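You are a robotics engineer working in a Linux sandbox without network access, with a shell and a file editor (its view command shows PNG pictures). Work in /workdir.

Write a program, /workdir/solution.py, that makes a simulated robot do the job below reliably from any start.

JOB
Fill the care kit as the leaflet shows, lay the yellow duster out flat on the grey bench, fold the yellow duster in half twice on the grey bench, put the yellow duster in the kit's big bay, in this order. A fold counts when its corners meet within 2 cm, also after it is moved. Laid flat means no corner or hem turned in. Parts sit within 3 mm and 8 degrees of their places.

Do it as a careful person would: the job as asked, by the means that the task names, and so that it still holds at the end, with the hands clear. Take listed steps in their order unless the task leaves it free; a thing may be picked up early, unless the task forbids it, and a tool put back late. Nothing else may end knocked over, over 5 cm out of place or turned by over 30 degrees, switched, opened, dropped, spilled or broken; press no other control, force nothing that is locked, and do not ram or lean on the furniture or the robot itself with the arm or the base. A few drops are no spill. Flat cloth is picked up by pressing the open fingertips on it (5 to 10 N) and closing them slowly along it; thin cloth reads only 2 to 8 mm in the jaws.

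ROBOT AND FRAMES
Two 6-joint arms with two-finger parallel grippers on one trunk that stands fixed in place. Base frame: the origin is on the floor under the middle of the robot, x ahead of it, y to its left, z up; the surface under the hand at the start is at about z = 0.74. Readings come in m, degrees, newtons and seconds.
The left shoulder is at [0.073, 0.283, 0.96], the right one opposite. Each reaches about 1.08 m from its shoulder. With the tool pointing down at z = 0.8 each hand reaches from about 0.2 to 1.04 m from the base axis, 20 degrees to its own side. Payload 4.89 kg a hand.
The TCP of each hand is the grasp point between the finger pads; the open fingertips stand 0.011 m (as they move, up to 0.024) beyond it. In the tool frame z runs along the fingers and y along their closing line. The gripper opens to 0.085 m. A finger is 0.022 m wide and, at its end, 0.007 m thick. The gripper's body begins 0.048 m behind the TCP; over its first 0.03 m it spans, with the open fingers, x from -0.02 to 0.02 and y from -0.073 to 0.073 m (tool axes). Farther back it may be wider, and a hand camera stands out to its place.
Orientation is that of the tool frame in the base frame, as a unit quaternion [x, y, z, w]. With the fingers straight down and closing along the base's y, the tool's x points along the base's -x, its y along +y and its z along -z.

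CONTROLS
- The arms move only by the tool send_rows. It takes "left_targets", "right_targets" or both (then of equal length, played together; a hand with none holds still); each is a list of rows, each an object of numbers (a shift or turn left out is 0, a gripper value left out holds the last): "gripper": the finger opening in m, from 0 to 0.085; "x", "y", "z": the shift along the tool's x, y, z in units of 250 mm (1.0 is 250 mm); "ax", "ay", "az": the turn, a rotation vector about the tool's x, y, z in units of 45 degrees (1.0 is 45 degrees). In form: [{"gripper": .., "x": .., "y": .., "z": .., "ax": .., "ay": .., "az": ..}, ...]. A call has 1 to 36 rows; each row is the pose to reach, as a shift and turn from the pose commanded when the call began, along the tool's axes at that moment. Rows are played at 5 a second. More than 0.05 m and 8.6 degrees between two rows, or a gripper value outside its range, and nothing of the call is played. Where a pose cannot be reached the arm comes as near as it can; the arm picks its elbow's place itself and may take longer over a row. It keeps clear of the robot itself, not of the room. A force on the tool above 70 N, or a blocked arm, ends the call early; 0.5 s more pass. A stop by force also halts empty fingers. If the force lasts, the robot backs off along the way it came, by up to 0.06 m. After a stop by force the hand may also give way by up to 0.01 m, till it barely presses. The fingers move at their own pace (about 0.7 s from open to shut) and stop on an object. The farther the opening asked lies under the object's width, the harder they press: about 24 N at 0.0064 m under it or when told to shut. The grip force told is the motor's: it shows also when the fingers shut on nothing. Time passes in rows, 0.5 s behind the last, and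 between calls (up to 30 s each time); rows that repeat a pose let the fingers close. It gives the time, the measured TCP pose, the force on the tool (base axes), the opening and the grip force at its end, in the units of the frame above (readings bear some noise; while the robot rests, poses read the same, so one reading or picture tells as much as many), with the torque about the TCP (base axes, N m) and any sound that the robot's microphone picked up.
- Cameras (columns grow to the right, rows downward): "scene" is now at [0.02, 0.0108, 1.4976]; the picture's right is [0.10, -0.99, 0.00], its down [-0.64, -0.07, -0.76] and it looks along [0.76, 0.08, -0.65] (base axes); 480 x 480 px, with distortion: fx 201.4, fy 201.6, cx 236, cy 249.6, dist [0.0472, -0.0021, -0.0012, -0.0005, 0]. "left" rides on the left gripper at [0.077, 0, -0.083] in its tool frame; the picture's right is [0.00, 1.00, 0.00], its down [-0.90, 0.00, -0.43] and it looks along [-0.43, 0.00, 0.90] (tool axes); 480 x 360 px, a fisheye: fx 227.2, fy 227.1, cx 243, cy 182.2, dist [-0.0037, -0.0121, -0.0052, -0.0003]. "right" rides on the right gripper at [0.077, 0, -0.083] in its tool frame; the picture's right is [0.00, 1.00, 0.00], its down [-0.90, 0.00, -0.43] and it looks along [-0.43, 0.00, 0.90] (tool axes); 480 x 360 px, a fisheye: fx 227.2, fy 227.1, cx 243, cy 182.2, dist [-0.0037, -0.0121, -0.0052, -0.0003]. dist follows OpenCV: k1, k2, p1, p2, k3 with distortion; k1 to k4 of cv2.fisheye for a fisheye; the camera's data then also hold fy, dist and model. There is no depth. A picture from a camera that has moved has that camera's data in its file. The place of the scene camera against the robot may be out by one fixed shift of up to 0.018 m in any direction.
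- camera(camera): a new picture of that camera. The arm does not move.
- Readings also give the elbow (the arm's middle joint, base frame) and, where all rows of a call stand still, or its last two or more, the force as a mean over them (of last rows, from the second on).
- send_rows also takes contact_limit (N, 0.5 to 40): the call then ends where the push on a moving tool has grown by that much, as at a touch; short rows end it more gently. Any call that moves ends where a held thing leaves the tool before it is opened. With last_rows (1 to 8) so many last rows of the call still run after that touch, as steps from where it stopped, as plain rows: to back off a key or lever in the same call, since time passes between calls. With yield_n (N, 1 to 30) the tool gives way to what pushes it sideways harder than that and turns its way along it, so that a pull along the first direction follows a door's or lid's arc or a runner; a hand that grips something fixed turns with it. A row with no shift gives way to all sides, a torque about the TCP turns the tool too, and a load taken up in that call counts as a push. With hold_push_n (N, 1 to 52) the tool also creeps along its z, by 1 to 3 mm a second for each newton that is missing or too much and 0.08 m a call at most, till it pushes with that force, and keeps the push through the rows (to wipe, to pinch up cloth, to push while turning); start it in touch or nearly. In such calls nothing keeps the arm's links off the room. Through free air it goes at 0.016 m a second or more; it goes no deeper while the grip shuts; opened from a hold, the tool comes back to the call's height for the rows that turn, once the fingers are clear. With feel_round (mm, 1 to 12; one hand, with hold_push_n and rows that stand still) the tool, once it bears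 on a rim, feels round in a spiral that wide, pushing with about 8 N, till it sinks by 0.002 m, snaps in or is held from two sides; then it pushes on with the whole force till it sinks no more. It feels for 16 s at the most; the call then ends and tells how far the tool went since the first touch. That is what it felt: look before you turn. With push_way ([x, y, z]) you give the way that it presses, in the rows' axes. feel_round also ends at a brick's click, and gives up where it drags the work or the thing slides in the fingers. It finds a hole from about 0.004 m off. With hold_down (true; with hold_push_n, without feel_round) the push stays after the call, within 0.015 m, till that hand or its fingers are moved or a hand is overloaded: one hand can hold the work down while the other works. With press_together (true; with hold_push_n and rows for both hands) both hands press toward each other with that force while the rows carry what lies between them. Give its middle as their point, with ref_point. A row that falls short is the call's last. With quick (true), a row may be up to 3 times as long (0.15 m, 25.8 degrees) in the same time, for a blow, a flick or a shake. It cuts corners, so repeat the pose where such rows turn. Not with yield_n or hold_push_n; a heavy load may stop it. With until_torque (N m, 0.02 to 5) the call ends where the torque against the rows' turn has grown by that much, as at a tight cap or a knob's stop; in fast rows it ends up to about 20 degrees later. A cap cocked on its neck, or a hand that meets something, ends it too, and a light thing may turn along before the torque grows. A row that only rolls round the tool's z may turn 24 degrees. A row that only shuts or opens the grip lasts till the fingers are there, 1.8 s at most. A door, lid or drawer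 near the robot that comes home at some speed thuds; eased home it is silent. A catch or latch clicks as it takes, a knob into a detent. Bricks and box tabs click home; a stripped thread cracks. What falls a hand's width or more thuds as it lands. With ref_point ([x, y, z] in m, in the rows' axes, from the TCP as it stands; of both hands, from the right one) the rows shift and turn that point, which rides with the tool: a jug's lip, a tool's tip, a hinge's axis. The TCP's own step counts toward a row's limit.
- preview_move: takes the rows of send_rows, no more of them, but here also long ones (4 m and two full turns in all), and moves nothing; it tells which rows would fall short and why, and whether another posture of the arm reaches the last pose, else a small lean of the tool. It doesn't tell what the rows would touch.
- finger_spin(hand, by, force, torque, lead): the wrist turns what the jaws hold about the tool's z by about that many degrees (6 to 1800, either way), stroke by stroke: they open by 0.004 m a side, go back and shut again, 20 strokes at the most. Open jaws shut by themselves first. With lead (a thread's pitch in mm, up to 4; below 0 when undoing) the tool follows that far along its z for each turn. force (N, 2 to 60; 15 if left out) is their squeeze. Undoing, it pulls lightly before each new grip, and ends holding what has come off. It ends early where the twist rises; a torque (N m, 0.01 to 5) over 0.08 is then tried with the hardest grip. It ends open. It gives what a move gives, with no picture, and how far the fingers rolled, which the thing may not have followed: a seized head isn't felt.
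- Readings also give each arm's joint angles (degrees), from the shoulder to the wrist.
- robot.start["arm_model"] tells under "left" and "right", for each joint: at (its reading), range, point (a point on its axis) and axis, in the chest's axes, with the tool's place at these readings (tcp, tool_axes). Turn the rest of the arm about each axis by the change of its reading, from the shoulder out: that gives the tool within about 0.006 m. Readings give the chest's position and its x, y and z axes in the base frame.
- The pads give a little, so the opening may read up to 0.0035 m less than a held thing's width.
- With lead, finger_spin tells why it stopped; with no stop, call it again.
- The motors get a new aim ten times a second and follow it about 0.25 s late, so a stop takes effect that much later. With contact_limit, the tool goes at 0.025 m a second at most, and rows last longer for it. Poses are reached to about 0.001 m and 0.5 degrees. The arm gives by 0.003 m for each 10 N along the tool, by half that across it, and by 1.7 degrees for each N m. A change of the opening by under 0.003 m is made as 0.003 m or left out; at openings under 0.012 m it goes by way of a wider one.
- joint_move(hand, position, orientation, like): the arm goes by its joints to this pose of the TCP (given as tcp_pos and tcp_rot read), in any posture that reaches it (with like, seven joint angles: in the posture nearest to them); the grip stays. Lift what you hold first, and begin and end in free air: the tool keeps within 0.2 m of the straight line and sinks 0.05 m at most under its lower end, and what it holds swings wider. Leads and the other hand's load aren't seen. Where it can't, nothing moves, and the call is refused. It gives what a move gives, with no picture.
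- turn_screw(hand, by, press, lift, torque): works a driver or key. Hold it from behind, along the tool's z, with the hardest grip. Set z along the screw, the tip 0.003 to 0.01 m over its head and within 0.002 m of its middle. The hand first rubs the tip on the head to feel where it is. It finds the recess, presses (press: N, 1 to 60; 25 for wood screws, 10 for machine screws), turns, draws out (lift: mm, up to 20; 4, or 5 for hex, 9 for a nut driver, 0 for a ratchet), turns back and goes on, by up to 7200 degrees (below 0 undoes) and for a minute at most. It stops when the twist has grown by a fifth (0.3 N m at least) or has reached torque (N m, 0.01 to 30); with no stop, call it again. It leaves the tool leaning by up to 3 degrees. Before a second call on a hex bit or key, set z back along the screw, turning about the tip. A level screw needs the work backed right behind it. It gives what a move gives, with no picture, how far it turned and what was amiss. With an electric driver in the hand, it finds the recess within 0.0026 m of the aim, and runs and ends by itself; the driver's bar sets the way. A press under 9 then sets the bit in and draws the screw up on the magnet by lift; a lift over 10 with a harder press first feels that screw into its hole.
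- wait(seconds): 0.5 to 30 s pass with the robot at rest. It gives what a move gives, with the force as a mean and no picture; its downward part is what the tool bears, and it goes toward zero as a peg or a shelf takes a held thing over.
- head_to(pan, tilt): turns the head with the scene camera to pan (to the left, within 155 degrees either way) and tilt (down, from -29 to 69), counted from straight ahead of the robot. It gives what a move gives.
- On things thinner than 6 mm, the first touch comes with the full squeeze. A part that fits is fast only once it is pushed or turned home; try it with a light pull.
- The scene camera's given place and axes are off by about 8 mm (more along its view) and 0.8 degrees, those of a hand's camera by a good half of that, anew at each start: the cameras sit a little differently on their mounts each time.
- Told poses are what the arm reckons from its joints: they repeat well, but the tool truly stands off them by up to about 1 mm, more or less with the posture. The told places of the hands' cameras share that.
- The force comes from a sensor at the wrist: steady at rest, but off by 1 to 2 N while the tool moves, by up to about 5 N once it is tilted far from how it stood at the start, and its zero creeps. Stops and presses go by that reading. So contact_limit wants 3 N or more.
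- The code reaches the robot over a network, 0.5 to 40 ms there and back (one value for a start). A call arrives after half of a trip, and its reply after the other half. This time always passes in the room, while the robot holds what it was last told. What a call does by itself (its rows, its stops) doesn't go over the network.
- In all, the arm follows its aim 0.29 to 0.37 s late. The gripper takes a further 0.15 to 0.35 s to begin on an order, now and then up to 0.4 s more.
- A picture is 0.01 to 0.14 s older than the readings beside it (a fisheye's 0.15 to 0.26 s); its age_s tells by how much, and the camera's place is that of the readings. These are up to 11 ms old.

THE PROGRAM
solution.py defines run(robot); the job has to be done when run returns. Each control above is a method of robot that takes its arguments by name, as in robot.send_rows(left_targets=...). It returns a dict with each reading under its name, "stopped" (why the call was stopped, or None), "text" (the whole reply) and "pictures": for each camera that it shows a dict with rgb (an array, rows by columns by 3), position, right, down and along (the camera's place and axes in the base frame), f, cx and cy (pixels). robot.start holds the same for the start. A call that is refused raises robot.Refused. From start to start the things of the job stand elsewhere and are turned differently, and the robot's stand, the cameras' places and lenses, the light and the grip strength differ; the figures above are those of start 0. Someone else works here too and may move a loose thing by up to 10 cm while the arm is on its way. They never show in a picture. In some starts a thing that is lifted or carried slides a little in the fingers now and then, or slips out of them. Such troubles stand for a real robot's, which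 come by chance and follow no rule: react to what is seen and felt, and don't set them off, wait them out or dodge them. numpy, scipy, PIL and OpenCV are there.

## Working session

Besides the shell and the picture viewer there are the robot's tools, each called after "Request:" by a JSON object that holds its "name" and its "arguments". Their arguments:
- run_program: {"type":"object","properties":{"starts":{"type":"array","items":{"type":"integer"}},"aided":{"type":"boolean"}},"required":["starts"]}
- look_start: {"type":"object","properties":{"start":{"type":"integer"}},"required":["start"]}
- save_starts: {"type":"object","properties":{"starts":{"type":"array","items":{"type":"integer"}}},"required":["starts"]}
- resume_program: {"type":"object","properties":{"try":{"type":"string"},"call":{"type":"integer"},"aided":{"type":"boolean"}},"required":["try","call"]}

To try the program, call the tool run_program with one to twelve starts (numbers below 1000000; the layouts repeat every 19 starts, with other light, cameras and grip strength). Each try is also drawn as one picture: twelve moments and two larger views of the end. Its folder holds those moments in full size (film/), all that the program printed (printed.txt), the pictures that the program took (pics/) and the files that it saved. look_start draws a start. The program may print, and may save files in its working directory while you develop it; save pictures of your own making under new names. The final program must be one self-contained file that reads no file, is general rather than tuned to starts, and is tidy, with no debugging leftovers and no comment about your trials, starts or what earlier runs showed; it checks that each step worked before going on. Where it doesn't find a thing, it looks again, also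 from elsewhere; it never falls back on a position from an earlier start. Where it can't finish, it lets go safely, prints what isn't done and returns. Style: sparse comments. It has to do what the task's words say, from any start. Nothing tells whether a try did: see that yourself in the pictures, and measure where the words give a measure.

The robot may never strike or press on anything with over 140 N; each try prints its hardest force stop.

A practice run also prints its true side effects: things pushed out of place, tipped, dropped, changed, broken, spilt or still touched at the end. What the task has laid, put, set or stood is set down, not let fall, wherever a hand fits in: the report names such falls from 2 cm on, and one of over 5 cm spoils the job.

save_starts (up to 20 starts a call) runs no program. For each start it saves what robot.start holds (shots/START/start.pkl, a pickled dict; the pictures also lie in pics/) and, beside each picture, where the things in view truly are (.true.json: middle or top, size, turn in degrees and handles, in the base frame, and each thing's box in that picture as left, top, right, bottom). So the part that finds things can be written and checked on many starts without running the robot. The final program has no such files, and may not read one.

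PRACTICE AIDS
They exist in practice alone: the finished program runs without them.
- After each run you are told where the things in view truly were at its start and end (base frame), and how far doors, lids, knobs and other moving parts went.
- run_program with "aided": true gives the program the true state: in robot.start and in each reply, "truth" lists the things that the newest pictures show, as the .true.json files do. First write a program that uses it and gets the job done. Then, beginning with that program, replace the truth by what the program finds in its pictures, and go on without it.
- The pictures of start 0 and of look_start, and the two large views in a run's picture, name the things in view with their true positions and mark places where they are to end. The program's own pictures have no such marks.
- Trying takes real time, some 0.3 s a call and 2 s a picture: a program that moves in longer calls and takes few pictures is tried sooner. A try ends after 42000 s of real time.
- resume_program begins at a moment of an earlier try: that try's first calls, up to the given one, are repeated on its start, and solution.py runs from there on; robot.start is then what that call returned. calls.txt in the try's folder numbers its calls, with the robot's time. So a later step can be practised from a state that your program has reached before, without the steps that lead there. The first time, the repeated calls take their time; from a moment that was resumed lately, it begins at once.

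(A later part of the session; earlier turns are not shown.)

```bash
cd /workdir && cat src/b1_fit.py src/b2_parts.py
```

```text
# ---------------------------------------------------------------- fitting models to pictures

def edge_offsets(view, points, tangents, reach):
    """For points on edges: the pixels to the edge in the picture, their change per metre, and the edge's strength."""
    uv = view.project(points)
    change = (view.project(points[:, None] + 1e-4 * np.eye(3)) - uv[:, None]) / 1e-4
    along = unit(np.einsum("nk,nkj->nj", tangents, change))
    across = along[:, ::-1] * [1, -1]
    slope = np.einsum("nkj,nj->nk", change, across)
    steps = np.arange(-14, 14.1, 0.5)
    line = uv[:, None] + steps[:, None] * across[:, None]
    profile = np.sqrt(sum(pick(view.colour, line + s * along[:, None]) for s in (-1, 0, 1)) / 3)
    jump = profile[:, 4:] - profile[:, :-4]
    strength = np.hypot(0.6 * jump.mean(-1), norm(jump - jump.mean(-1, keepdims=True)))
    before, here, after = strength[:, :-2], strength[:, 1:-1], strength[:, 2:]
    steps = steps[3:-3]
    window = 0.8 + reach * norm(slope)
    peaks = ((here >= before) & (here > after)) * np.sqrt(here) * np.exp(-0.5 * (steps / window[:, None]) ** 2)
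    best = np.arange(len(uv)), peaks.argmax(1)
    offset = steps[best[1]] + 0.25 * (before - after)[best] / np.minimum((before - 2 * here + after)[best], -1e-6)
    seen = pick(view.clear, uv) * pick(view.clear, uv + offset[:, None] * across) > 0.99
    return offset, slope, here[best] * seen * (peaks[best] > 0), seen


def fit(things, views, others=(), reaches=(0.005, 0.004, 0.003, 0.002, 0.001, 0.001), mount=None):
    """Moves the things (and the camera's mount, if given) until their edges lie on those in the views."""
    size = 6 * len(things) + 6
    priors = [thing.prior() for thing in things]
    for reach in reaches:
        rows, offsets, weights, owners = [], [], [], []
        for view, (k, thing) in itertools.product(views, enumerate(things)):
            points, tangents = thing.edges(view.p)
            for other in (*things, *others):
                shown = ~other.hides(points, view.p)
                points, tangents = points[shown], tangents[shown]
            offset, slope, strength, seen = edge_offsets(view, points, tangents, reach)
            row = np.zeros((len(points), size))
            row[:, 6 * k:6 * k + 6] = np.hstack([slope, np.cross(points - thing.p, slope)])
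            if mount is not None:
                row[:, -6:] = -np.hstack([slope @ view.R, np.cross(points - view.p, slope) @ view.R])
            rows.append(row[seen])
            offsets.append(offset[seen])
            weights.append(np.clip(strength[seen] / 0.06 - 0.25, 0, 1))
            owners.append(np.full(seen.sum(), k))
        rows, offsets, weights, owners = map(np.concatenate, (rows, offsets, weights, owners))
        stiffness, pull = np.zeros((size, size)), np.zeros(size)
        for k, (thing, (p, R, matrix)) in enumerate(zip(things, priors)):
            stiffness[6 * k:6 * k + 6, 6 * k:6 * k + 6] = matrix
            pull[6 * k:6 * k + 6] = matrix @ np.hstack([p - thing.p, rotvec(R @ thing.R.T)])
        stiffness[-6:, -6:] = np.diag(np.array([0.002, 0.002, 0.003, 0.005, 0.005, 0.005]) ** -2)
        pull[-6:] = 0 if mount is None else -stiffness[-6:, -6:] @ mount
        step = np.zeros(size)
        for scale in np.geomspace(1200 * reach, 0.4 + 250 * reach, 5):
            weighted = rows.T * weights / (1 + ((offsets - rows @ step) / scale) ** 2) ** 2
            step = np.linalg.solve(weighted @ rows + stiffness, weighted @ offsets + pull)
        for k, thing in enumerate(things):
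            thing.p = thing.p + step[6 * k:6 * k + 3]
            thing.R = Rotation.from_rotvec(step[6 * k + 3:6 * k + 6]).as_matrix() @ thing.R
            thing.seen = int((owners == k).sum())
            thing.sharp = (weights * (abs(offsets - rows @ step) < 1.1))[owners == k].sum() / (thing.seen + 5)
        if mount is not None:
            mount += step[-6:]
            for view in views:
                view.remount(mount)


def ring(radius, spacing=0.003):
    angles = np.linspace(0, 2 * np.pi, max(8, int(2 * np.pi * radius / spacing)), endpoint=False)
    return np.stack([np.cos(angles), np.sin(angles), 0 * angles], -1)


def rectangle(low, high, spacing=0.008):
    """Points and tangents along a level rectangle's sides."""
    corners = np.array([at(low, 0), [high[0], low[1], 0], at(high, 0), [low[0], high[1], 0]])
    sides = [(np.linspace(a, b, int(norm(b - a) / spacing))[1:-1], unit(b - a))
             for a, b in zip(corners, np.roll(corners, -1, 0))]
    return np.vstack([p for p, _ in sides]), np.vstack([np.tile(t, (len(p), 1)) for p, t in sides])


# ---------------------------------------------------------------- the parts

def stick(colour):
    return [(0, 7, colour), (0.9, 7.8, colour), (64, 7.8, colour), (70, 4.9, colour)]


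def tin(colour):
    return [(0, 24, "olive"), (24, 24.3, colour), (24.1, 25, colour), (34.5, 25.2, colour), (36, 24.4, colour)]


# Rings from foot to top: height and radius in mm, and the colour from there upward.
SHAPES = {
    "cream stick": stick("cream"), "orange stick": stick("orange"),
    "brown stick": stick("brown"), "black stick": stick("black"),
    "brush": [(0, 11.3, "tan"), (33, 11.5, "tan"), (40.5, 12.8, "steel"), (53, 12.6, "bristle"),
              (74, 14.4, "bristle"), (80, 12.8, "bristle")],
    "green tin": tin("green"), "red tin": tin("red"),
    "bottle": [(0, 16.6, "amber"), (20.5, 17.1, "cream"), (51.5, 17.1, "amber"), (55.5, 16.8, "amber"),
               (67, 9, "amber"), (69.5, 9, "white"), (69.6, 10.6, "white"), (84, 10.5, "white")],
}
SURE = 0.45


def frame(axis):
    """Axes whose z is this one."""
    x = unit(np.cross([0, 1, 0] if abs(axis[1]) < 0.8 else [1, 0, 0], axis))
    return np.column_stack([x, np.cross(axis, x), axis])


class Part:
    """A round part: p is its middle, and its axis points to its top."""

    def __init__(self, name, p, axis=UP):
        self.name, self.p, self.R = name, np.array(p, float), frame(unit(axis))
        z, r, colours = zip(*SHAPES[name])
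        self.height, self.radius = z[-1] / 1000, max(r) / 1000
        self.z = np.array([0, *z, z[-1]]) / 1000 - self.height / 2
        self.r = np.array([0, *r, 0]) / 1000
        self.colours = [colours[0], *colours]
        self.lengths = np.hypot(np.diff(self.z), np.diff(self.r))
        self.normals = np.column_stack([np.diff(self.z), -np.diff(self.r)]) / self.lengths[:, None]
        tilt = 0.05 if self.radius > 0.02 else 0.003
        self.allow(0.02, 0.001, tilt)

    def allow(self, aside, up, tilt):
        """Sets how far a fit may move the part."""
        self.slack = np.diag(np.array([aside, aside, up, tilt, tilt, tilt]) ** -2)

    @property
    def axis(self):
        return self.R[:, 2]

    def prior(self):
        return self.p, self.R, self.slack

    def facing(self, eye):
        """Axes turned toward the eye, and the eye's distance from the axis and height along it."""
        height = (eye - self.p) @ self.axis
        out = eye - self.p - height * self.axis
        x = unit(out + 1e-9 * self.R[:, 0])
        return np.column_stack([x, np.cross(self.axis, x), self.axis]), norm(out), height

    def edges(self, eye):
        """Points and tangents of the outline and the colour borders, as seen from the eye."""
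        R, distance, height = self.facing(eye)
        points, tangents = [], []

        def shows(k, cos):
            return self.normals[k, 0] * (distance * cos - self.r[k]) + self.normals[k, 1] * (height - self.z[k])

        for k in range(1, len(self.lengths)):
            circle = ring(self.r[k])
            below, above = shows(k - 1, circle[:, 0]), shows(k, circle[:, 0])
            border = self.colours[k - 1] != self.colours[k]
            circle = circle[(below * above < 0) | (border & (np.maximum(below, above) > 0))]
            points.append(circle * self.r[k] + self.z[k] * UP)
            tangents.append(np.cross(UP, circle))
            if shows(k, 1) * shows(k, -1) < 0:
                cos = shows(k, 0) / (shows(k, 0) - shows(k, 1))
                count = int(self.lengths[k] * np.sqrt(1 - (height / np.hypot(distance, height)) ** 2) / 0.002)
                for side in (-1, 1):
                    way = np.array([cos, side * np.sqrt(1 - cos ** 2), 0])
                    a, b = (way * self.r[j] + self.z[j] * UP for j in (k, k + 1))
                    points.append(a + np.outer((np.arange(count) + 0.5) / max(count, 1), b - a))
                    tangents.append(np.tile(unit(b - a), (count, 1)))
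        return self.p + np.vstack(points) @ R.T, np.vstack(tangents) @ R.T

    def moved(self, shift, spin=np.eye(3)):
        return Part(self.name, self.p + shift, spin @ self.axis)

    def distance(self, points):
        q = (points - self.p) @ self.R
        return norm(np.maximum(np.stack([norm(q[..., :2]) - self.radius, abs(q[..., 2]) - self.height / 2], -1), 0))

    def rims(self):
        """Points round its foot, its widest part and its top."""
        rings = [ring(1, 0.4) * self.r[k] + self.z[k] * UP for k in (1, np.argmax(self.r), -2)]
        return self.p + np.vstack(rings) @ self.R.T

    def hides(self, points, eye):
        """Which points the part covers."""
        way = unit(eye - points)
        nearest = ((self.p - points) * way).sum(1)
        near = (norm(points + nearest[:, None] * way - self.p) < 0.047) & (nearest > -0.047)
        t = np.maximum(nearest[near, None] + np.linspace(-0.045, 0.045, 19), 0)
        q = (points[near, None] + t[..., None] * way[near, None] - self.p) @ self.R
        inside = norm(q[..., :2]) < np.interp(q[..., 2], self.z[1:-1], self.r[1:-1]) - 0.0007
        near[near] = (inside & (abs(q[..., 2]) < self.height / 2 - 0.0007)).any(1)
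        return near

    def skin(self, spacing=0.005):
        """Points over the surface, their normals and their colours."""
        points, normals, colours = [], [], []
        for k, length in enumerate(self.lengths):
            count = round(length / spacing)
            for s in (np.arange(count) + 0.5) / max(count, 1):
                r, z = (v[k] + s * (v[k + 1] - v[k]) for v in (self.r, self.z))
                circle = ring(r, spacing)
                points.append(circle * r + z * UP)
                normals.append(circle * self.normals[k, 0] + UP * self.normals[k, 1])
                colours += [self.colours[k]] * len(circle)
        return self.p + np.vstack(points) @ self.R.T, np.vstack(normals) @ self.R.T, np.array(colours)

    def likeness(self, views, places, axes, others=()):
        """How well the pictures' colours suit the part, for each of these places and axes."""
        points, normals, colours = self.skin(0.007)
        frames = np.array([frame(axis) @ self.R.T for axis in axes]).transpose(0, 2, 1)
        points, normals = np.array(places)[:, None] + (points - self.p) @ frames, normals @ frames
        hits, areas = ({colour: 0 for colour in set(colours)} for _ in range(2))
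        for view in views:
            uv = view.project(points)
            area = np.maximum((unit(view.p - points) * normals).sum(-1) - 0.2, 0) * pick(view.clear, uv)
            for other in (self, *others) if len(places) == 1 else ():
                area[0] *= ~other.hides(points[0] + 0.001 * normals[0], view.p)
            for colour in hits:
                own = colours == colour
                hits[colour] += (pick(view.match(colour), uv[:, own]) * area[:, own]).sum(1)
                areas[colour] += area[:, own].sum(1)
        shares = {colour: np.sqrt(areas[colour]) * (0.3 if colour in ("steel", "olive") else 1) for colour in hits}
        return sum(shares[c] * hits[c] / (areas[c] + 0.3) for c in hits) / (sum(shares.values()) + 0.2)

    def settle(self, views, others=(), reaches=(0.004, 0.003, 0.002, 0.001)):
        """Fits the part to the views; gives a mark from 0 to 1 for the match."""
        fit([self], views, others, reaches)
        self.like = self.likeness(views, [self.p], [self.axis], others)[0]
        self.mark = self.sharp ** 2 * min(1, self.like / 0.5) ** 0.6
        return self.mark

    def shows(self, views, others):
        """Fits the part to the views; tells whether it is there."""
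        self.settle(views, others, (0.003, 0.002, 0.001))
        return self.sharp > 0.52 and self.like > (0.15 if self.radius > 0.02 else 0.02)


def search(name, views, grid, others=(), level=BENCH + 0.004, aslant=False):
    """The matches for this part, standing or lying at about this level, or aslant; the best first."""
    model = Part(name, [0, 0, 0])
    height, radius = model.height, model.radius
    telling = [np.max([view.match(c) for c in set(model.colours) - {"steel", "white"}], 0) for view in views]

    def spots(*heights):
        total = count = 0
        for (view, image), z in itertools.product(zip(views, telling), heights):
            uv = view.project(grid.points(level + z))
            clear = pick(view.clear, uv) * (norm(grid.points(level) - view.p) < 0.6)
            inner, outer = (cv2.GaussianBlur(pick(image, uv), (0, 0), s * radius / grid.cell) for s in (0.45, 1.5))
            total, count = total + (inner - outer) * clear, count + clear
        return grid.peaks(total / (count + 0.7 * len(heights)), 4, 0.03)

    def tilted(places, z, tilts):
        axes = [turn(toward(way), tilt) @ UP for way in range(0, 360, 15) for tilt in tilts]
        return [(at(xy, z) + shift * height * axis, axis) for xy in places for axis in axes
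                for shift in (-0.3, -0.15, 0, 0.15, 0.3)]

    if aslant:
        groups = [tilted(spots(z), level + z, (20, 45, 70, 90, 110, 135)) for z in (0.02, 0.04)]
    else:
        groups = [tilted(spots(radius), level + radius, (90,)),
                  [(at(xy + shift, level + height / 2), sign * UP) for xy in spots(*np.array([0.3, 0.6, 0.9]) * height)
                   for shift in 0.003 * np.array([(0, 0), (1, 0), (0, 1), (-1, 0), (0, -1)])
                   for sign in ((1, -1) if radius > 0.02 else (1,))]]
    found = []
    for poses in filter(None, groups):
        marks, tried = model.likeness(views, *zip(*poses)), []
        for k in np.argsort(-marks):
            p, axis = poses[k]
            if marks[k] < max(0.2, 0.6 * marks.max()) or len(tried) == 4:
                break
            if all(norm(p - q) > 0.018 or axis @ a < 0.5 for q, a in tried):
                tried.append(poses[k])
                found.append(Part(name, p, axis))
                if aslant:
                    found[-1].allow(0.02, 0.02, 0.3)
                found[-1].settle(views, others, np.geomspace(0.006, 0.001, 8 if aslant else 5))
    found = [part for part in found if all(norm(part.p - other.p) > 0.014 for other in others)]
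    return sorted(found, key=lambda part: -part.mark)
```

```bash
cd /workdir && cat src/b3_tray.py src/b4_scene.py; cat dev/kitlog.py dev/exp11.py dev/dbg.py dev/mk.sh dev/ks.py
```

```text
# ---------------------------------------------------------------- the tray, the board and the bench

# The leaflet's order; each place from the tray's middle, and the radius of the ring or rim around it.
HOLES = {"cream stick": (0.133, 0.096, 0.0143), "orange stick": (0.133, 0.051, 0.0139),
         "brown stick": (0.133, 0.006, 0.0138), "black stick": (0.133, -0.039, 0.0137),
         "brush": (0.133, -0.091, 0.0116), "green tin": (0.072, 0.078, 0.0303), "red tin": (0.072, 0, 0.0303),
         "bottle": (0.072, -0.078, 0.0174)}
BAY = np.array([[-0.1565, -0.1115], [0.035, 0.1115]])
FLOOR = BENCH + 0.006


class Slab:
    """A rectangular thing on the bench; p is the middle of its outline, which lies at the level top."""
    yaws = range(-90, 90, 3)

    def __init__(self, xy, yaw):
        self.p, self.R = at(xy, self.top), turn(UP, yaw)
        self.points, self.tangents = self.outline(0.008)

    @classmethod
    def outline(cls, spacing):
        return rectangle(-cls.half, cls.half, spacing)

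    def prior(self):
        return self.p, self.R, np.diag(np.array([0.02, 0.02, 1e-5, 1e-5, 1e-5, 0.1]) ** -2)

    def edges(self, eye):
        return self.p + self.points @ self.R.T, self.tangents @ self.R.T

    def hides(self, points, eye):
        share = np.maximum(self.top - points[:, 2:], 0) / (eye[2] - points[:, 2:])
        return (points[:, 2] < self.top - 0.001) & self.solid(points + share * (eye - points))

    def local(self, xy):
        return (np.asarray(xy)[..., :2] - self.p[:2]) @ self.R[:2, :2]

    def place(self, xy, z):
        return at(self.p + self.R @ at(xy, 0), z)

    def outside(self, xy):
        """How far these places are from it, seen from above."""
        return norm(np.maximum(abs(self.local(xy)) - self.half, 0))

    def solid(self, points):
        return self.outside(points) == 0

    @classmethod
    def find(cls, views, grid, others=()):
        """The best match in these views, by the step from dark to light across its outline."""
        slopes = 0
        for view in views:
            uv = view.project(grid.points(cls.top))
            image = cv2.GaussianBlur(pick(view.tint, uv)[..., 0], (0, 0), 1)
            slopes = slopes + np.clip(np.gradient(image), -0.03, 0.03) * (pick(view.clear, uv) > 0.99)
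        span, options = int(norm(cls.half) / grid.cell) + 1, []
        for yaw in cls.yaws:
            points, tangents = (v @ turn(UP, yaw).T for v in cls.outline(grid.cell))
            kernels = np.zeros((2, 2 * span + 1, 2 * span + 1), np.float32)
            i, j = np.round(points[:, :2] / grid.cell + span).astype(int).T
            kernels[:, i, j] = np.cross(UP, tangents)[:, :2].T
            score = sum(cv2.filter2D(s, -1, k, borderType=cv2.BORDER_CONSTANT) for s, k in zip(slopes, kernels))
            options += [(score.max(), cls(xy, yaw)) for xy in grid.peaks(score, 1, 0)]
        found = [slab for _, slab in sorted(options, key=lambda option: -option[0])[:2]]
        for slab in found:
            fit([slab], views, others)
        return max(found, key=lambda slab: slab.sharp, default=None)


class Board(Slab):
    top, half = BENCH + 0.008, np.array([0.15, 0.105])


class Leaflet(Slab):
    """It stands like a tent, and is found by the foot of its face."""
    top, half, yaws = BENCH, np.array([0.097, 0.21]), range(-39, 40, 2)

    @classmethod
    def outline(cls, spacing):
        points, tangents = super().outline(spacing)
        foot = points[:, 0] < 0.001 - cls.half[0]
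        return points[foot], tangents[foot]

    def skin(self):
        x, y = np.meshgrid(np.linspace(-1, 1, 31), np.linspace(-1, 1, 25))
        return self.p + np.dstack([x * self.half[0], y * self.half[1], 0.268 * (1 - abs(x))]).reshape(-1, 3) @ self.R.T


class Tray(Slab):
    top, half, yaws = BENCH + 0.022, np.array([0.165, 0.12]), range(-180, 180, 3)

    def __init__(self, xy, yaw):
        super().__init__(xy, yaw)
        lines = [(self.points, self.tangents), rectangle(*BAY)]
        lines += [([x, y, 0] + r * ring(r, 0.002), np.cross(UP, ring(r, 0.002))) for x, y, r in HOLES.values()]
        self.points, self.tangents = (np.vstack(v) for v in zip(*lines))

    def solid(self, points):
        xy = self.local(points)
        return super().solid(points) & ~((xy > BAY[0]) & (xy < BAY[1])).all(-1)

    def seated(self, name):
        """The part as it stands in its hole."""
        part = Part(name, self.place(HOLES[name], FLOOR))
        part.p[2] += part.height / 2
        return part


def bench_edges(views, tray):
    """The x of the bench's front edge and the y of its left end, where the wooden trim meets the grey top."""
    grid = Grid([0.25, -0.6], [1.0, 1.0], 0.002)
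    tint, seen = grid.mosaic(views, [view.tint[..., 2] for view in views])
    valid = cv2.erode(np.uint8((seen > 0) & (tray.outside(grid.xy) > 0.02)), np.ones((7, 7)))
    along_x, along_y = np.gradient(cv2.GaussianBlur(tint.clip(0, 0.3), (0, 0), 1)) * valid
    front = along_x.sum(1).argmin()
    end = (along_y[front:].sum(0) * (grid.xy[0, :, 1] > tray.p[1])).argmax()
    return grid.place((front, end)) + [-0.003, 0.003]


# ---------------------------------------------------------------- the scene

class Scene:
    """What is known of the bench, and moves that keep clear of it."""

    def __init__(self, rig):
        self.rig, self.parts = rig, {}
        self.duster = np.zeros((0, 3))
        self.tray = self.board = self.leaflet = None

    def survey(self):
        """Finds the things on the bench, and where the cameras really sit on the hands."""
        for x, y in (0.56, 0.3), (0.68, 0.34), (0.5, 0.36), (0.62, 0.2):
            high = {arm: at([x, arm.sign * y], 1.07) for arm in self.rig.arms}
            self.rig.move({arm: [(at(arm.p, max(arm.p[2], 1.06)),), (p, arm.leaning(p, down()), OPEN)]
                           for arm, p in high.items()}, rest=2)
            try:
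                return self.find_things(*map(self.rig.look, self.rig.arms))
            except Trouble as trouble:
                print("survey:", trouble)
        raise Lost("the things on the bench could not be made out")

    def calibrate(self, arm, slab, views):
        fit([slab], views, reaches=np.geomspace(0.01, 0.001, 10), mount=arm.mount)
        if slab.sharp < 0.7:
            arm.mount[:] = 0
            raise Trouble("the %s camera's views do not agree" % arm.side)

    def find_things(self, left_view, right_view):
        left, right = self.rig.arms
        views = [left_view, right_view]
        self.tray = Tray.find([left_view], Grid([0.3, -0.2], [1.2, 0.8], 0.004))
        if self.tray is None or self.tray.sharp < 0.45:
            raise Trouble("the tray is not in sight")
        beside = Grid([0.3, -0.8], [1.2, self.tray.p[1] - 0.3], 0.004)
        self.board = Board.find([right_view], beside)
        if self.board is None or self.board.sharp < 0.3:
            raise Trouble("the parts board is not in sight")
        self.front, self.end = bench_edges(views, self.tray)
        behind = Grid([self.front + 0.25, -0.6], [self.front + 0.75, 0.7], 0.004)
        self.leaflet = Leaflet.find(views, behind)
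        left.parked = at([0.42, min(0.5, self.end - 0.2)], 1.02), down()
        self.update()

        holes = self.tray.place((0.06, 0), BENCH)
        of_tray = self.views(left, [(holes - [0.06, 0, 0], 0, 0.27), (holes, 75, 0.14), (holes, -75, 0.14),
                                    (holes + [0.03, 0, 0], 0, 0.14)])
        self.calibrate(left, self.tray, [left_view, *of_tray])
        self.park(left)
        of_parts = self.views(right, [(self.board.p + [x, y, 0], yaw, height) for x, y, yaw, height in (
            (-0.06, 0, 0, 0.26), (0, -0.03, 80, 0.21), (0, 0.03, -80, 0.21), (0.1, -0.02, 0, 0.22))])
        self.calibrate(right, self.board, [right_view, *of_parts])
        around = Grid([self.front - 0.03, self.board.p[1] - 0.3], self.board.p + 0.33, 0.003)
        found = sum((search(name, of_parts, around) for name in HOLES), [])
        for part in sorted(found, key=lambda part: -part.mark):
            if part.mark > SURE and part.name not in self.parts and all(
                    norm(part.p - other.p) > 0.02 for other in self.parts.values()):
                self.parts[part.name] = part
        for part in self.parts.values():
            self.seat(part)
        fit([self.board, *self.parts.values()], of_parts, reaches=(0.002, 0.001, 0.001), mount=right.mount)
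        views += of_tray + of_parts
        self.front, self.end = bench_edges(views, self.tray)
        self.leaflet = Leaflet.find(views, behind)
        self.chart_duster(views)

    def chart_duster(self, views):
        grid = Grid([self.front, -0.7], [self.front + 0.55, 0.7], 0.005)
        yellow, seen = grid.mosaic(views, [view.yellow() for view in views], BENCH + 0.01)
        mask = (yellow > 0.5) & (self.tray.outside(grid.xy) > 0.005) & (self.leaflet.outside(grid.xy) > 0.01)
        for part in self.parts.values():
            mask &= norm(grid.xy - part.p[:2]) > 0.04
        mask = cv2.morphologyEx(mask.astype(np.uint8), cv2.MORPH_OPEN, np.ones((5, 5)))
        height = np.minimum(0.03 + 2 * grid.cell * cv2.distanceTransform(mask, cv2.DIST_L2, 3), 0.08)
        cells = (mask > 0) & (np.indices(mask.shape) % 2 == 0).all(0)
        self.duster = np.vstack([np.column_stack([grid.xy[cells], BENCH + s * height[cells]]) for s in (0.4, 1)])
        self.update()

    def update(self, without=None):
        """Gathers points on all that the hands have to keep clear of."""
        skins = [part.skin(0.007)[0] for part in self.others(without)]
        self.cloud = np.vstack([self.duster, self.leaflet.skin(), *skins])

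    def others(self, name):
        return [part for part in self.parts.values() if part.name != name]

    def level(self, points):
        """The height of what carries things at these places."""
        z = np.where(np.asarray(points)[..., 0] < self.front - 0.01, 0, BENCH)
        z = np.where(self.board.solid(points), Board.top, z)
        z = np.where(self.tray.outside(points) == 0, FLOOR, z)
        return np.where(self.tray.solid(points), Tray.top, z)

    def seat(self, part):
        """Holds a part that rests on one level to that level in further fits."""
        rims = part.rims()
        levels = self.level(rims)
        sink = rims[:, 2].min() - levels.max()
        if np.ptp(levels) == 0 and abs(sink) < 0.005 and (abs(part.axis[2]) > 0.99 or abs(part.axis[2]) < 0.1):
            if abs(part.axis[2]) > 0.99:
                part.R = frame(np.sign(part.axis[2]) * UP)
                part.allow(0.02, 0.0003, 0.002)
            part.p[2] -= part.rims()[:, 2].min() - levels.max()

    def walls(self, centres, radii):
        """How far these balls stay from the wall at the bench's left end, its lamp, and the shelf over the back."""
        shelf = norm(np.maximum([self.front + 0.43, 1.28] - centres[:, ::2], 0))
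        lamp = norm(np.maximum((centres - [self.front + 0.16, self.end - 0.04, 1.06]) * [1, -1, 1], 0))
        return (np.min([self.end + 0.03 - centres[:, 1], shelf, lamp], 0) - radii).min()

    def room(self, arm, p, R, opening, held=None):
        """The least distance from the arm, and from what it holds, to the things around; and to what is below."""
        middles, sizes = hand_boxes(opening)
        near = self.cloud[norm(self.cloud - p + 0.08 * R[:, 2]) < 0.23]
        gaps = [0.1, norm(np.maximum(abs(((near - p) @ R)[:, None] - middles) - sizes, 0)).min(initial=1)]
        centres, radii = arm.balls(p, R)
        gaps.append(self.walls(centres, radii))
        centres, radii = centres[18:54], radii[18:54]
        gaps.append((norm(self.cloud[self.cloud[:, 2] > 0.85][::3, None] - centres) - radii).min(initial=1))
        points = p + (middles[:, None] + sizes[:, None] * CORNERS).reshape(-1, 3) @ R.T
        if held:
            gaps.append(held.distance(near).min(initial=1))
            points = np.vstack([points, held.rims()])
        return min(gaps), min((points[:, 2] - self.level(points)).min(), (centres[:, 2] - radii).min() - Tray.top)

    def travel(self, arm, p, R, opening=None, held=None, rest=2):
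        """Goes to this pose on the free level that asks for the least way up or down."""
        wide = max(arm.grip, opening or 0) if held is None else 2 * held.radius
        far = norm((p - arm.p)[:2]) > 0.1
        levels = max(arm.p[2], p[2]) + 0.012 * np.arange(-20, 25)
        for z in sorted(levels[levels > BENCH], key=lambda z: abs(z - arm.p[2]) + abs(z - p[2]) - 0.1 * z):
            ends = [(at(q, z), arm.leaning(at(q, z), S, 0.012)) for q, S in ((arm.p, arm.R), (p, R))]
            angle, pose = arm.between(*ends)
            poses = [pose(s) for s in np.linspace(0, 1, 2 + int(max(norm(p - arm.p) / 0.02, angle / 10)))]
            carried = [held and held.moved(q + S @ arm.R.T @ (held.p - arm.p) - held.p, S @ arm.R.T) for q, S in poses]
            rooms = (self.room(arm, *pose, wide, part) for pose, part in zip(poses, carried))
            if all(around > 0.012 and below > (0.075 if far else 0.012) for around, below in rooms):
                break
        else:
            raise Trouble("the %s hand has no free way" % arm.side)
        if min(self.rig.gap({arm: pose}) for pose in (*poses, (p, R))) < 0.05:
            if not self.park(self.rig.other(arm)):
                raise Trouble("the arms are in each other's way")
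        self.rig.move({arm: [ends[0], (*ends[1], opening), (p, R)]}, speed=0.13 if held else 0.22, rest=rest)

    def park(self, arm):
        """Takes the arm off to its own side; tells whether it had to move."""
        if norm(arm.p - arm.parked[0]) < 0.02:
            return False
        top = at(arm.p, max(arm.p[2], 0.92))
        self.rig.go(arm, top, arm.leaning(top, arm.R, 0.012))
        self.travel(arm, *arm.parked, rest=0)
        return True

    def views(self, arm, wishes):
        """Pictures from above these places (place, yaw, height of the hand), as far as the hand can get there."""
        views = []
        for xy, yaw, height in wishes:
            for back in np.arange(0, 0.3, 0.02):
                p = at(xy[:2] - back * unit(xy - arm.base)[:2], BENCH + height)
                R = arm.leaning(p, down(yaw))
                if self.rig.allows(arm, p, R) and R[2, 2] < -0.8 and min(self.room(arm, p, R, OPEN)) > 0.02:
                    self.travel(arm, p, R, OPEN)
                    views.append(self.rig.look(arm))
                    break
        if not views:
            raise Trouble("the %s hand cannot get a view" % arm.side)
        return views

    def nearest(self, xy):
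        return min(self.rig.arms, key=lambda arm: norm(arm.base[:2] - xy[:2]))
from dbg import *
TN=dict(zip(HOLES,['cream filler stick','orange filler stick','brown filler stick','black filler stick','round wax brush','green wax tin','red wax tin','oil bottle']))
SPY=[None]
def mm(v): return np.round(np.array(v)*1000,1).tolist()
def err(part):
    t=SPY[0].T.get(TN[part.name])
    return 'no truth' if not t else 'err %s tilt %.0f/%s'%(mm(part.p-t['centre']),np.degrees(np.arccos(np.clip(part.axis[2],-1,1))),t['tilt'])
def hook(cls,name,before=None,after=None):
    f=getattr(cls,name)
    def g(self,*a,**k):
        if before: before(self,*a,**k)
        r=f(self,*a,**k)
        if after: after(self,r,*a,**k)
        return r
    setattr(cls,name,g)
say=lambda *a:SPY[0].say(*a)
def ang(R): return 'yaw %.0f lean %.0f'%(heading(R[:,1])-90,np.degrees(np.arccos(-R[2,2])))
hook(Scene,'survey',after=lambda s,r:[say('front',round(s.front,3),'tray',s.tray.p,round(s.tray.sharp,2),'board',round(s.board.sharp,2),'leaflet',s.leaflet.p,round(heading(s.leaflet.R[:,0])),round(s.leaflet.sharp,2),(SPY[0].T.get('care kit leaflet') or {}).get('centre'),mm(s.rig.left.mount),mm(s.rig.right.mount))]+[print('    ',p.name,round(p.mark,2),err(p)) for p in s.parts.values()])
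hook(Kit,'take',before=lambda s,g:say('TAKE',g.part.name,g.arm.side,g.part.p,ang(g.R),'open',round(g.opening,3),'worth',round(g.worth,3)),after=lambda s,r,g:say('  took w',g.arm.width,'mark %.2f'%g.part.mark,err(g.part)))
hook(Kit,'check_hold',after=lambda s,r:say('  hold mark %.2f'%getattr(s.held.part,'mark',0),'in hand',mm((s.held.part.p-s.held.p)@s.held.R),err(s.carried()),'w',s.held.arm.width))
hook(Kit,'set_down',before=lambda s,spin,place:say('SET',place,ang(spin@s.held.R)))
hook(Kit,'insert',before=lambda s,spin:say('INSERT',ang(spin@s.held.R)),after=lambda s,r,spin:[say('  home',s.is_home(p.name),'mark %.2f'%p.mark,mm(p.p-s.scene.tray.seated(p.name).p),err(p)) for p in list(s.scene.parts.values())[-1:]])
hook(Kit,'follow_tray',after=lambda s,r,*a:say('  tray went',mm(r),round(s.scene.tray.sharp,2)))
hook(Kit,'lower',after=lambda s,r,*a:say('  lower',r,'foot',mm(s.carried().rims()[:,2].min()-BENCH),s.held.arm.force))
hook(Kit,'seek',before=lambda s,n,l:say('SEEK',n,l),after=lambda s,r,n,l:say('  found',s.scene.parts[n].p,'%.2f'%s.scene.parts[n].mark,err(s.scene.parts[n])))
hook(Kit,'inspect',after=lambda s,r:say('INSPECT',r,[(round(float(p.mark),2),mm(norm(p.p-s.scene.tray.seated(p.name).p)),round(np.degrees(np.arccos(p.axis[2])))) for p in s.scene.parts.values() if hasattr(p,'mark')]))
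hook(Kit,'abandon',before=lambda s:say('ABANDON'))

def rec(s,view):
    t=SPY[0].T.get(TN[s.held.part.name]); a=s.held.arm; c=s.carried()
    REC.append(dict(n=SPY[0].n,name=c.name,p=c.p,axis=c.axis,true=t,pic=view,tcp=a.p,R=a.R,tray=(s.scene.tray.p,heading(s.scene.tray.R[:,0]))))
    pickle.dump([{**r,'pic':(r['pic'].rgb,r['pic'].p,r['pic'].R,r['pic'].focal,r['pic'].middle,r['pic'].k,r['pic'].hand)} for r in REC],open('holds.pkl','wb'))
REC=[]
hook(Kit,'check_hold',after=rec)
@quiet
def run(robot):
    spy=SPY[0]=Spy(robot); rig=Rig(spy); scene=Scene(rig); scene.survey(); Kit(scene).fill(); say('KIT DONE')
import os,time,pickle,numpy as np,cv2
import sys,traceback
VERB=True
def quiet(f):
    def run(robot):
        sys.stdout=open('log.txt','w',buffering=1)
        try: f(robot)
        except Exception: traceback.print_exc(file=sys.stdout)
        sys.stdout=sys.__stdout__
    return run
np.set_printoptions(precision=4,suppress=True,linewidth=200)
class Spy:
    def __init__(s,robot):
        s._r=robot; s.start=robot.start; s.Refused=robot.Refused; s.T={}; s.n=0; s.t=robot.start.get('time',0); s.t0=time.time(); s._up(robot.start); s.log=[]
    def _up(s,r):
        for t in r.get('truth') or []: s.T[t['name']]=t
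    def __getattr__(s,k):
        f=getattr(s._r,k)
        def g(**kw):
            r=f(**kw); s.n+=1; s.t=r.get('time',s.t); s.reply=r
            if k=='camera':
                s._up(r); c=kw['camera']; s.log.append((s.n,c,r.get('truth'),getattr(s,'last',s.start)[c+'_gripper_width']))
                pickle.dump(s.log,open('truthlog.pkl','wb'))
            else: s.last=r
            import re
            tx=' | '.join(l for l in r['text'].split('\n') if l.strip() and not re.match(r"(time|left_|right_|chest|head pan|(left|right) joints allow)",l))
            tx=re.sub(r'[^|]*as much as was asked[^|]*','',tx).strip(' |')
            if r.get('stopped') and not tx and VERB: tx='stop '+r['stopped'][:60]+str([r[a+'_tcp_pos'] for a in('left','right') if a+'_targets' in kw])
            if k!='camera' and tx: print(f'   [{s.n}] {k}:',tx[:330])
            return r
        return g
    def say(s,*a): print(f'[{s.n} {s.t:.0f}s {time.time()-s.t0:.0f}r]',*a,flush=True)
    def duster(s):
        d=s.T.get('yellow duster')
        return (d['own_corners'],d['lies_open'],d['top_z']) if d else None
def startno(): return int(os.getcwd().split('start')[-1].split('_')[0])
def draw(name,view,grid,o=None,pts=(),z=0.743,true=None):
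    im=np.ascontiguousarray(view.sample(view.rgb,grid.points(z)))
    px=lambda p:tuple(int(v) for v in ((np.asarray(p[:2])-grid.low)/grid.cell)[::-1])
    if o is not None: cv2.polylines(im,[np.array([px(c) for c in o.corners])],True,(0,0,255),1)
    for p,c in zip(pts,[(255,0,0),(0,160,0)]*4): cv2.circle(im,px(p),9,c,2)
    for p in (true if true is not None else []): cv2.drawMarker(im,px(p),(255,0,255),cv2.MARKER_CROSS,10,2)
    cv2.imwrite(name,im[::-1,::-1,::-1])
#!/bin/bash
# dev build: sources + logging hooks + experiment
cd /workdir; (cat src/*.py; echo; echo "import sys; sys.path.insert(0,'/workdir/dev')"; for f in "$@"; do cat dev/$f; done) > solution.py; python3 -m py_compile solution.py && python3 -m pyflakes solution.py 2>/dev/null | grep -v "may be undefined\|unable to detect" | head
import sys,re,glob
# kit summary: ks.py prefix [all]
for d in sorted(glob.glob(f'/workdir/runs/{sys.argv[1]}*')):
    print('==',d.split('/')[-1]); out=''
    def flush():
        if out and (len(sys.argv)>2 or re.search('!|SEEK|INSP|DONE',out) or out.count('feel')>1): print(' ',out[:330])
    for l in open(d+'/log.txt'):
        n=re.match(r'\s*\[(\d+) (\d+)s',l); l=re.sub(r'^\s*\[[^\]]*\]\s*','',l.rstrip())
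        if l.startswith('TAKE'):
            flush(); m=re.match(r'TAKE (\w+) ?\w* (l|r)\w+ .*lean (\d+)',l); out=f'[{n[1]}] '+' '.join(m.groups())
        elif l.startswith('hold'): out+=' hold'+re.search(r'err (.*) w',l+' w').group(1).split(' w')[0].replace(' ','') if 'err' in l else ' hold?'
        elif l.startswith('tray went') and float(l.split()[2])>2: out+=' t'+l.split()[2]
        elif l.startswith('lower'): out+=' '+l.split()[1][0]+l.split()[3]
        elif 'first touch' in l: out+=' feel'+str([round(x*1000,1) for x in eval(re.search(r'\[.*?\]',l).group())]).replace(' ','')
        elif l.startswith('SET'): out+=' SET'
        elif l.startswith('SEEK'): out+=f' SEEK@{n[1]}'
        elif l.startswith('found'): out+=' found'+l[5:].replace(' ','',1)[:75]
        elif l.startswith('INSPECT'): out+=' INSP'+l.split()[1][0]
        elif l.startswith('KIT DONE'): out+=f' DONE {n[2]}s'; break
        elif 'leant' in l: out+=' !LEANT'
        elif re.match(r'[<>_.a-zA-Z ]+: ',l) and 'send_rows' not in l: out+=' !'+l.split(': ',1)[1].replace('stopped in row','row')[:48]
    flush()
```

```bash
cd /workdir && python3 dev/ks.py 031 | cut -c1-260 | head -120; grep -n "stop " runs/031_start29/log.txt | head -5
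```

```text
== 031_start19
  [77] black l 0 !row 11 (left hand): the held thing left the tool SEEK@90 found[ 0.7241 -0.0559  0.748 ] 0.88 err [0.1, 1.1, 0.0] tilt 90/90
  [98] black l 0 !it is not where it was SEEK@110 found[ 0.7241 -0.0567  0.7479] 0.79 err [0.1, 0.3, -0.1] tilt 90/90
  [118] black l 0 !it is not where it was SEEK@122 found[ 0.724  -0.0568  0.7484] 0.80 err [-0.0, 0.2, 0.4] tilt 90/90
  [130] black l 0 !it is not where it was SEEK@134 found[ 0.724  -0.0556  0.7481] 0.89 err [0.0, 1.4, 0.1] tilt 90/90
  [142] black l 0 !it is not where it was SEEK@154 found[ 0.7241 -0.0558  0.748 ] 0.91 err [0.1, 1.2, -0.0] tilt 90/90
  [162] black l 0 !it is not where it was SEEK@174 found[ 0.7242 -0.056   0.7478] 0.91 err [0.2, 1.0, -0.2] tilt 90/90
  [182] black l 0 !it is not where it was SEEK@194 found[ 0.724  -0.0557  0.7483] 0.89 err [-0.0, 1.3, 0.3] tilt 90/90
  [202] black l 0 !it is not where it was SEEK@214 found[ 0.7241 -0.0558  0.7478] 0.91 err [0.1, 1.2, -0.2] tilt 90/90
  [222] black l 0 !it is not where it was SEEK@234 found[ 0.7241 -0.0566  0.748 ] 0.79 err [0.1, 0.4, -0.0] tilt 90/90
  [242] black l 0 !it is not where it was SEEK@246 found[ 0.724  -0.0557  0.7483] 0.90 err [0.0, 1.3, 0.3] tilt 90/90
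  [254] black l 0 !it is not where it was SEEK@266 found[ 0.724  -0.0559  0.7483] 0.90 err [0.0, 1.1, 0.3] tilt 90/90
  [274] black l 0 !it is not where it was SEEK@286 found[ 0.724  -0.0556  0.748 ] 0.91 err [-0.0, 1.4, -0.0] tilt 90/90
  [294] black l 0 !it is not where it was SEEK@306 found[ 0.7242 -0.0557  0.7479] 0.91 err [0.2, 1.3, -0.1] tilt 90/90
  [314] black l 0 !it is not where it was !f(robot) !the black stick is not in the kit
== 031_start21
  [128] green l 0 hold[0.2,-0.6,0.2]tilt0/0 T19.9 feel[-2.0,-1.2,-7.3] T11.7 INSPF SEEK@153 INSPF found[0.6775 0.4126 0.7715] 0.56 err [1.5, -0.4, 0.5] tilt 31/18
  [165] green l 31 !it is not where it was SEEK@175 INSPF found[0.6776 0.4124 0.7717] 0.63 err [1.6, -0.6, 0.7] tilt 31/18
  [187] green l 31 !it is not where it was SEEK@189 INSPF found[0.6775 0.4126 0.7718] 0.57 err [1.5, -0.4, 0.8] tilt 31/18
  [201] green l 31 !it is not where it was SEEK@211 INSPF found[0.6774 0.4123 0.7729] 0.54 err [1.4, -0.7, 1.9] tilt 30/18
  [289] bottle l 15 hold[0.2,-0.7,0.1]tilt0/0 F14.1 T5.9 INSPT DONE 564s
== 031_start25
  [95] brush r 0 SET hold[-0.2,1.7,8.2]tilt0/1 !it did not touch down where expected
  [151] green l 0 !row 7 (left hand): the held thing left the tool; T15.2 SEEK@168 INSPF found[0.8457 0.1315 0.7599] 0.69 err [0.7, 2.5, 1.9] tilt 10/0
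  [212] red l 15 !row 11 (left hand): the held thing left the tool F-10.0 SEEK@227 found[ 0.683  -0.1995  0.7581] 0.64 err [-0.0, 0.5, 0.1] tilt 0/0
  [269] bottle l 0 hold[0.1,0.7,1.0]tilt0/0 F13.3 T6.6 INSPT DONE 577s
== 031_start26
   SEEK@21 found[ 0.4127 -0.4225  0.7831] 0.65 err [-1.3, -0.5, 0.1] tilt 0/0
  [103] brush l 15 !row 9 (left hand): the held thing left the tool; F-10.0 SEEK@120 found[ 0.5998 -0.0993  0.7542] 0.72 err [-0.2, -0.3, 1.2] tilt 90/88
  [201] bottle l 15 hold[1.0,-0.6,0.2]tilt0/0 F13.4 T5.8 INSPT DONE 466s
== 031_start29
  [79] black l 0 !it is not where it was SEEK@81 found[ 0.547  -0.3111  0.783 ] 0.84 err [-0.0, 0.9, 0.0] tilt 0/0
  [89] black l 0 !it is not where it was SEEK@93 found[ 0.5471 -0.3111  0.783 ] 0.89 err [0.1, 0.9, 0.0] tilt 0/0
  [101] black l 0 !it is not where it was SEEK@105 found[ 0.5471 -0.3111  0.783 ] 0.84 err [0.1, 0.9, 0.0] tilt 0/0
  [113] black l 0 !it is not where it was SEEK@117 found[ 0.5473 -0.3113  0.783 ] 0.85 err [0.3, 0.7, 0.0] tilt 0/0
  [144] brush r 0 !it is not where it was SEEK@146 found[ 0.7457 -0.2509  0.7531] 0.75 err [0.7, 1.1, 0.1] tilt 90/88
  [169] brush l 42 !the hand touched something on its way to it SEEK@180 found[0.6767 0.1399 0.7533] 0.60 err [0.7, 0.9, 0.3] tilt 90/88
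  [186] brush l 42 !the hand touched something on its way to it SEEK@195 found[0.6766 0.1401 0.7537] 0.61 err [0.6, 1.1, 0.7] tilt 90/88
  [201] brush l 42 !the hand touched something on its way to it SEEK@210 found[0.6767 0.14   0.7536] 0.62 err [0.7, 1.0, 0.6] tilt 90/88
  [216] brush l 42 !the hand touched something on its way to it SEEK@225 found[0.6766 0.1401 0.7539] 0.59 err [0.6, 1.1, 0.9] tilt 90/88
  [231] brush l 42 !the hand touched something on its way to it SEEK@240 found[0.6767 0.1402 0.7532] 0.61 err [0.7, 1.2, 0.2] tilt 90/88
  [246] brush l 42 !the hand touched something on its way to it SEEK@255 found[0.6767 0.1398 0.7533] 0.59 err [0.7, 0.8, 0.3] tilt 90/88
  [261] brush l 42 !the hand touched something on its way to it SEEK@270 found[0.6767 0.1403 0.7533] 0.60 err [0.7, 1.3, 0.3] tilt 90/88
  [276] brush l 42 !the hand touched something on its way to it SEEK@285 found[0.6767 0.1399 0.7535] 0.60 err [0.7, 0.9, 0.5] tilt 90/88
  [291] brush l 42 !the hand touched something on its way to it SEEK@300 found[0.6767 0.1402 0.7534] 0.59 err [0.7, 1.2, 0.4] tilt 90/88
  [306] brush l 42 !the hand touched something on its way to it SEEK@315 found[0.6768 0.1398 0.7533] 0.60 err [0.8, 0.8, 0.3] tilt 90/88
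  [321] brush l 42 !the hand touched something on its way to it SEEK@330 found[0.6767 0.14   0.7538] 0.59 err [0.7, 1.0, 0.8] tilt 90/88
  [336] brush l 42 !the hand touched something on its way to it !f(robot) !the brush is not in the kit
== 031_start32
  [95] brush l 15 hold[0.9,1.4,-0.0]tilt0/0 T21.8 feel[-1.4,4.4,-4.1] hold[2.0,3.3,-3.6]tilt1/4 T17.5 feel[3.6,-3.3,-3.6] T14.0 INSPF SEEK@126 INSPF found[0.8102 0.2817 0.7755] 0.57 err [0.2, -0.3, 0.5] tilt 96/90 !no hand can take it SEEK@138 INSPF found[ 1.0
  [198] brush l 0 !it is not where it was SEEK@208 INSPF found[ 1.0298 -0.0328  0.7991] 0.55 err [223.8, -316.8, 24.1] tilt 81/89 !no hand can take it SEEK@226 found[ 1.028  -0.0302  0.8008] 0.54 err [222.0, -314.2, 25.8] tilt 80/89 !no hand can take it SEEK@2
  [292] brush l 0 !it is not where it was SEEK@294 INSPF found[ 1.0278 -0.03    0.8009] 0.59 err [221.8, -314.0, 25.9] tilt 83/89 !no hand can take it SEEK@312 found[ 1.0287 -0.0296  0.8005] 0.54 err [222.7, -313.6, 25.5] tilt 81/89 !no hand can take it SEEK@3
  [474] brush l 7 !it is not where it was !f(robot) !the brush is not in the kit
== 031_start35
  [76] black l 30 hold[0.9,0.2,0.4]tilt0/0 T20.6 feel[-0.2,1.0,-2.2] T3.6 SEEK@94 found[ 0.7879 -0.3426  0.7557] 0.68 err [-1.1, 0.4, 2.7] tilt 90/88
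  [136] brush l 0 hold[0.3,-0.1,-0.2]tilt0/0 F14.3 T6.0 !no hand can take it SEEK@153 found[ 0.5956 -0.4837  0.7661] 0.68 err [-0.4, -0.7, 0.1] tilt 0/0 !no hand can take it SEEK@159 found[ 0.5958 -0.4838  0.766 ] 0.69 err [-0.2, -0.8, 0.0] tilt 0/0 !no hand c
== 031_start36
  [21] cream l 30 !row 36 (left hand): the held thing left the tool F-10.0 SEEK@37 INSPF found[0.8718 0.2929 0.779 ] 0.35 err [-23.2, -1.1, 20.0] tilt 0/114
  [51] cream l 0 !it is not where it was SEEK@61 INSPF found[0.8955 0.2932 0.7598] 0.91 err [0.5, -0.8, 0.8] tilt 114/114 !no hand can take it SEEK@73 INSPF found[0.8955 0.2932 0.7597] 0.94 err [0.5, -0.8, 0.7] tilt 114/114 !no hand can take it SEEK@85 INSPF f
  [159] cream l 0 !it is not where it was SEEK@169 INSPF found[0.8851 0.2935 0.7698] 0.48 err [-9.9, -0.5, 10.8] tilt 90/114
  [183] cream l 0 !it is not where it was SEEK@185 INSPF found[0.8954 0.2931 0.7601] 0.94 err [0.4, -0.9, 1.1] tilt 114/114 !no hand can take it SEEK@197 INSPF found[0.8954 0.2931 0.7599] 0.95 err [0.4, -0.9, 0.9] tilt 114/114 !no hand can take it SEEK@209 INS
  [223] cream l 0 !it is not where it was !f(robot) !the cream stick is not in the kit
== 031_start37
  [129] green r 0 SET hold[0.7,0.0,6.5]tilt0/0 !it did not touch down where expected
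  [143] green l 0 !it is not where it was SEEK@147 found[0.8088 0.0048 0.7581] 0.58 err [-0.2, -0.2, 0.1] tilt 0/0
  [204] bottle l 15 hold[0.2,-0.6,0.2]tilt0/0 F14.1 T5.9 INSPT DONE 409s
== 031_start41
  [164] bottle l 15 hold[0.2,-0.3,12.8]tilt0/1 T18.8 feel[-0.5,1.3,-1.4] hold[-0.3,-0.6,11.1]tilt0/1 T17.2 feel[4.4,-3.4,-0.8] T15.8 t2.4 INSPT DONE 415s
15:   [35] send_rows: stop stopped in row 5 (left hand): the force on the tool changed [[0.6885, 0.4311, 0.8269]]
18:   [37] send_rows: stop stopped in row 4 (left hand): the force on the tool changed [[0.6894, 0.4304, 0.8115]]
28:   [55] send_rows: stop stopped in row 9 (left hand): the force on the tool changed [[0.6886, 0.3861, 0.8112]]
38:   [74] send_rows: stop stopped in row 9 (left hand): the force on the tool changed [[0.6859, 0.3349, 0.8146]]
64:   [139] send_rows: stop stopped in row 9 (left hand): the force on the tool changed [[0.6879, 0.2948, 0.8108]]
```

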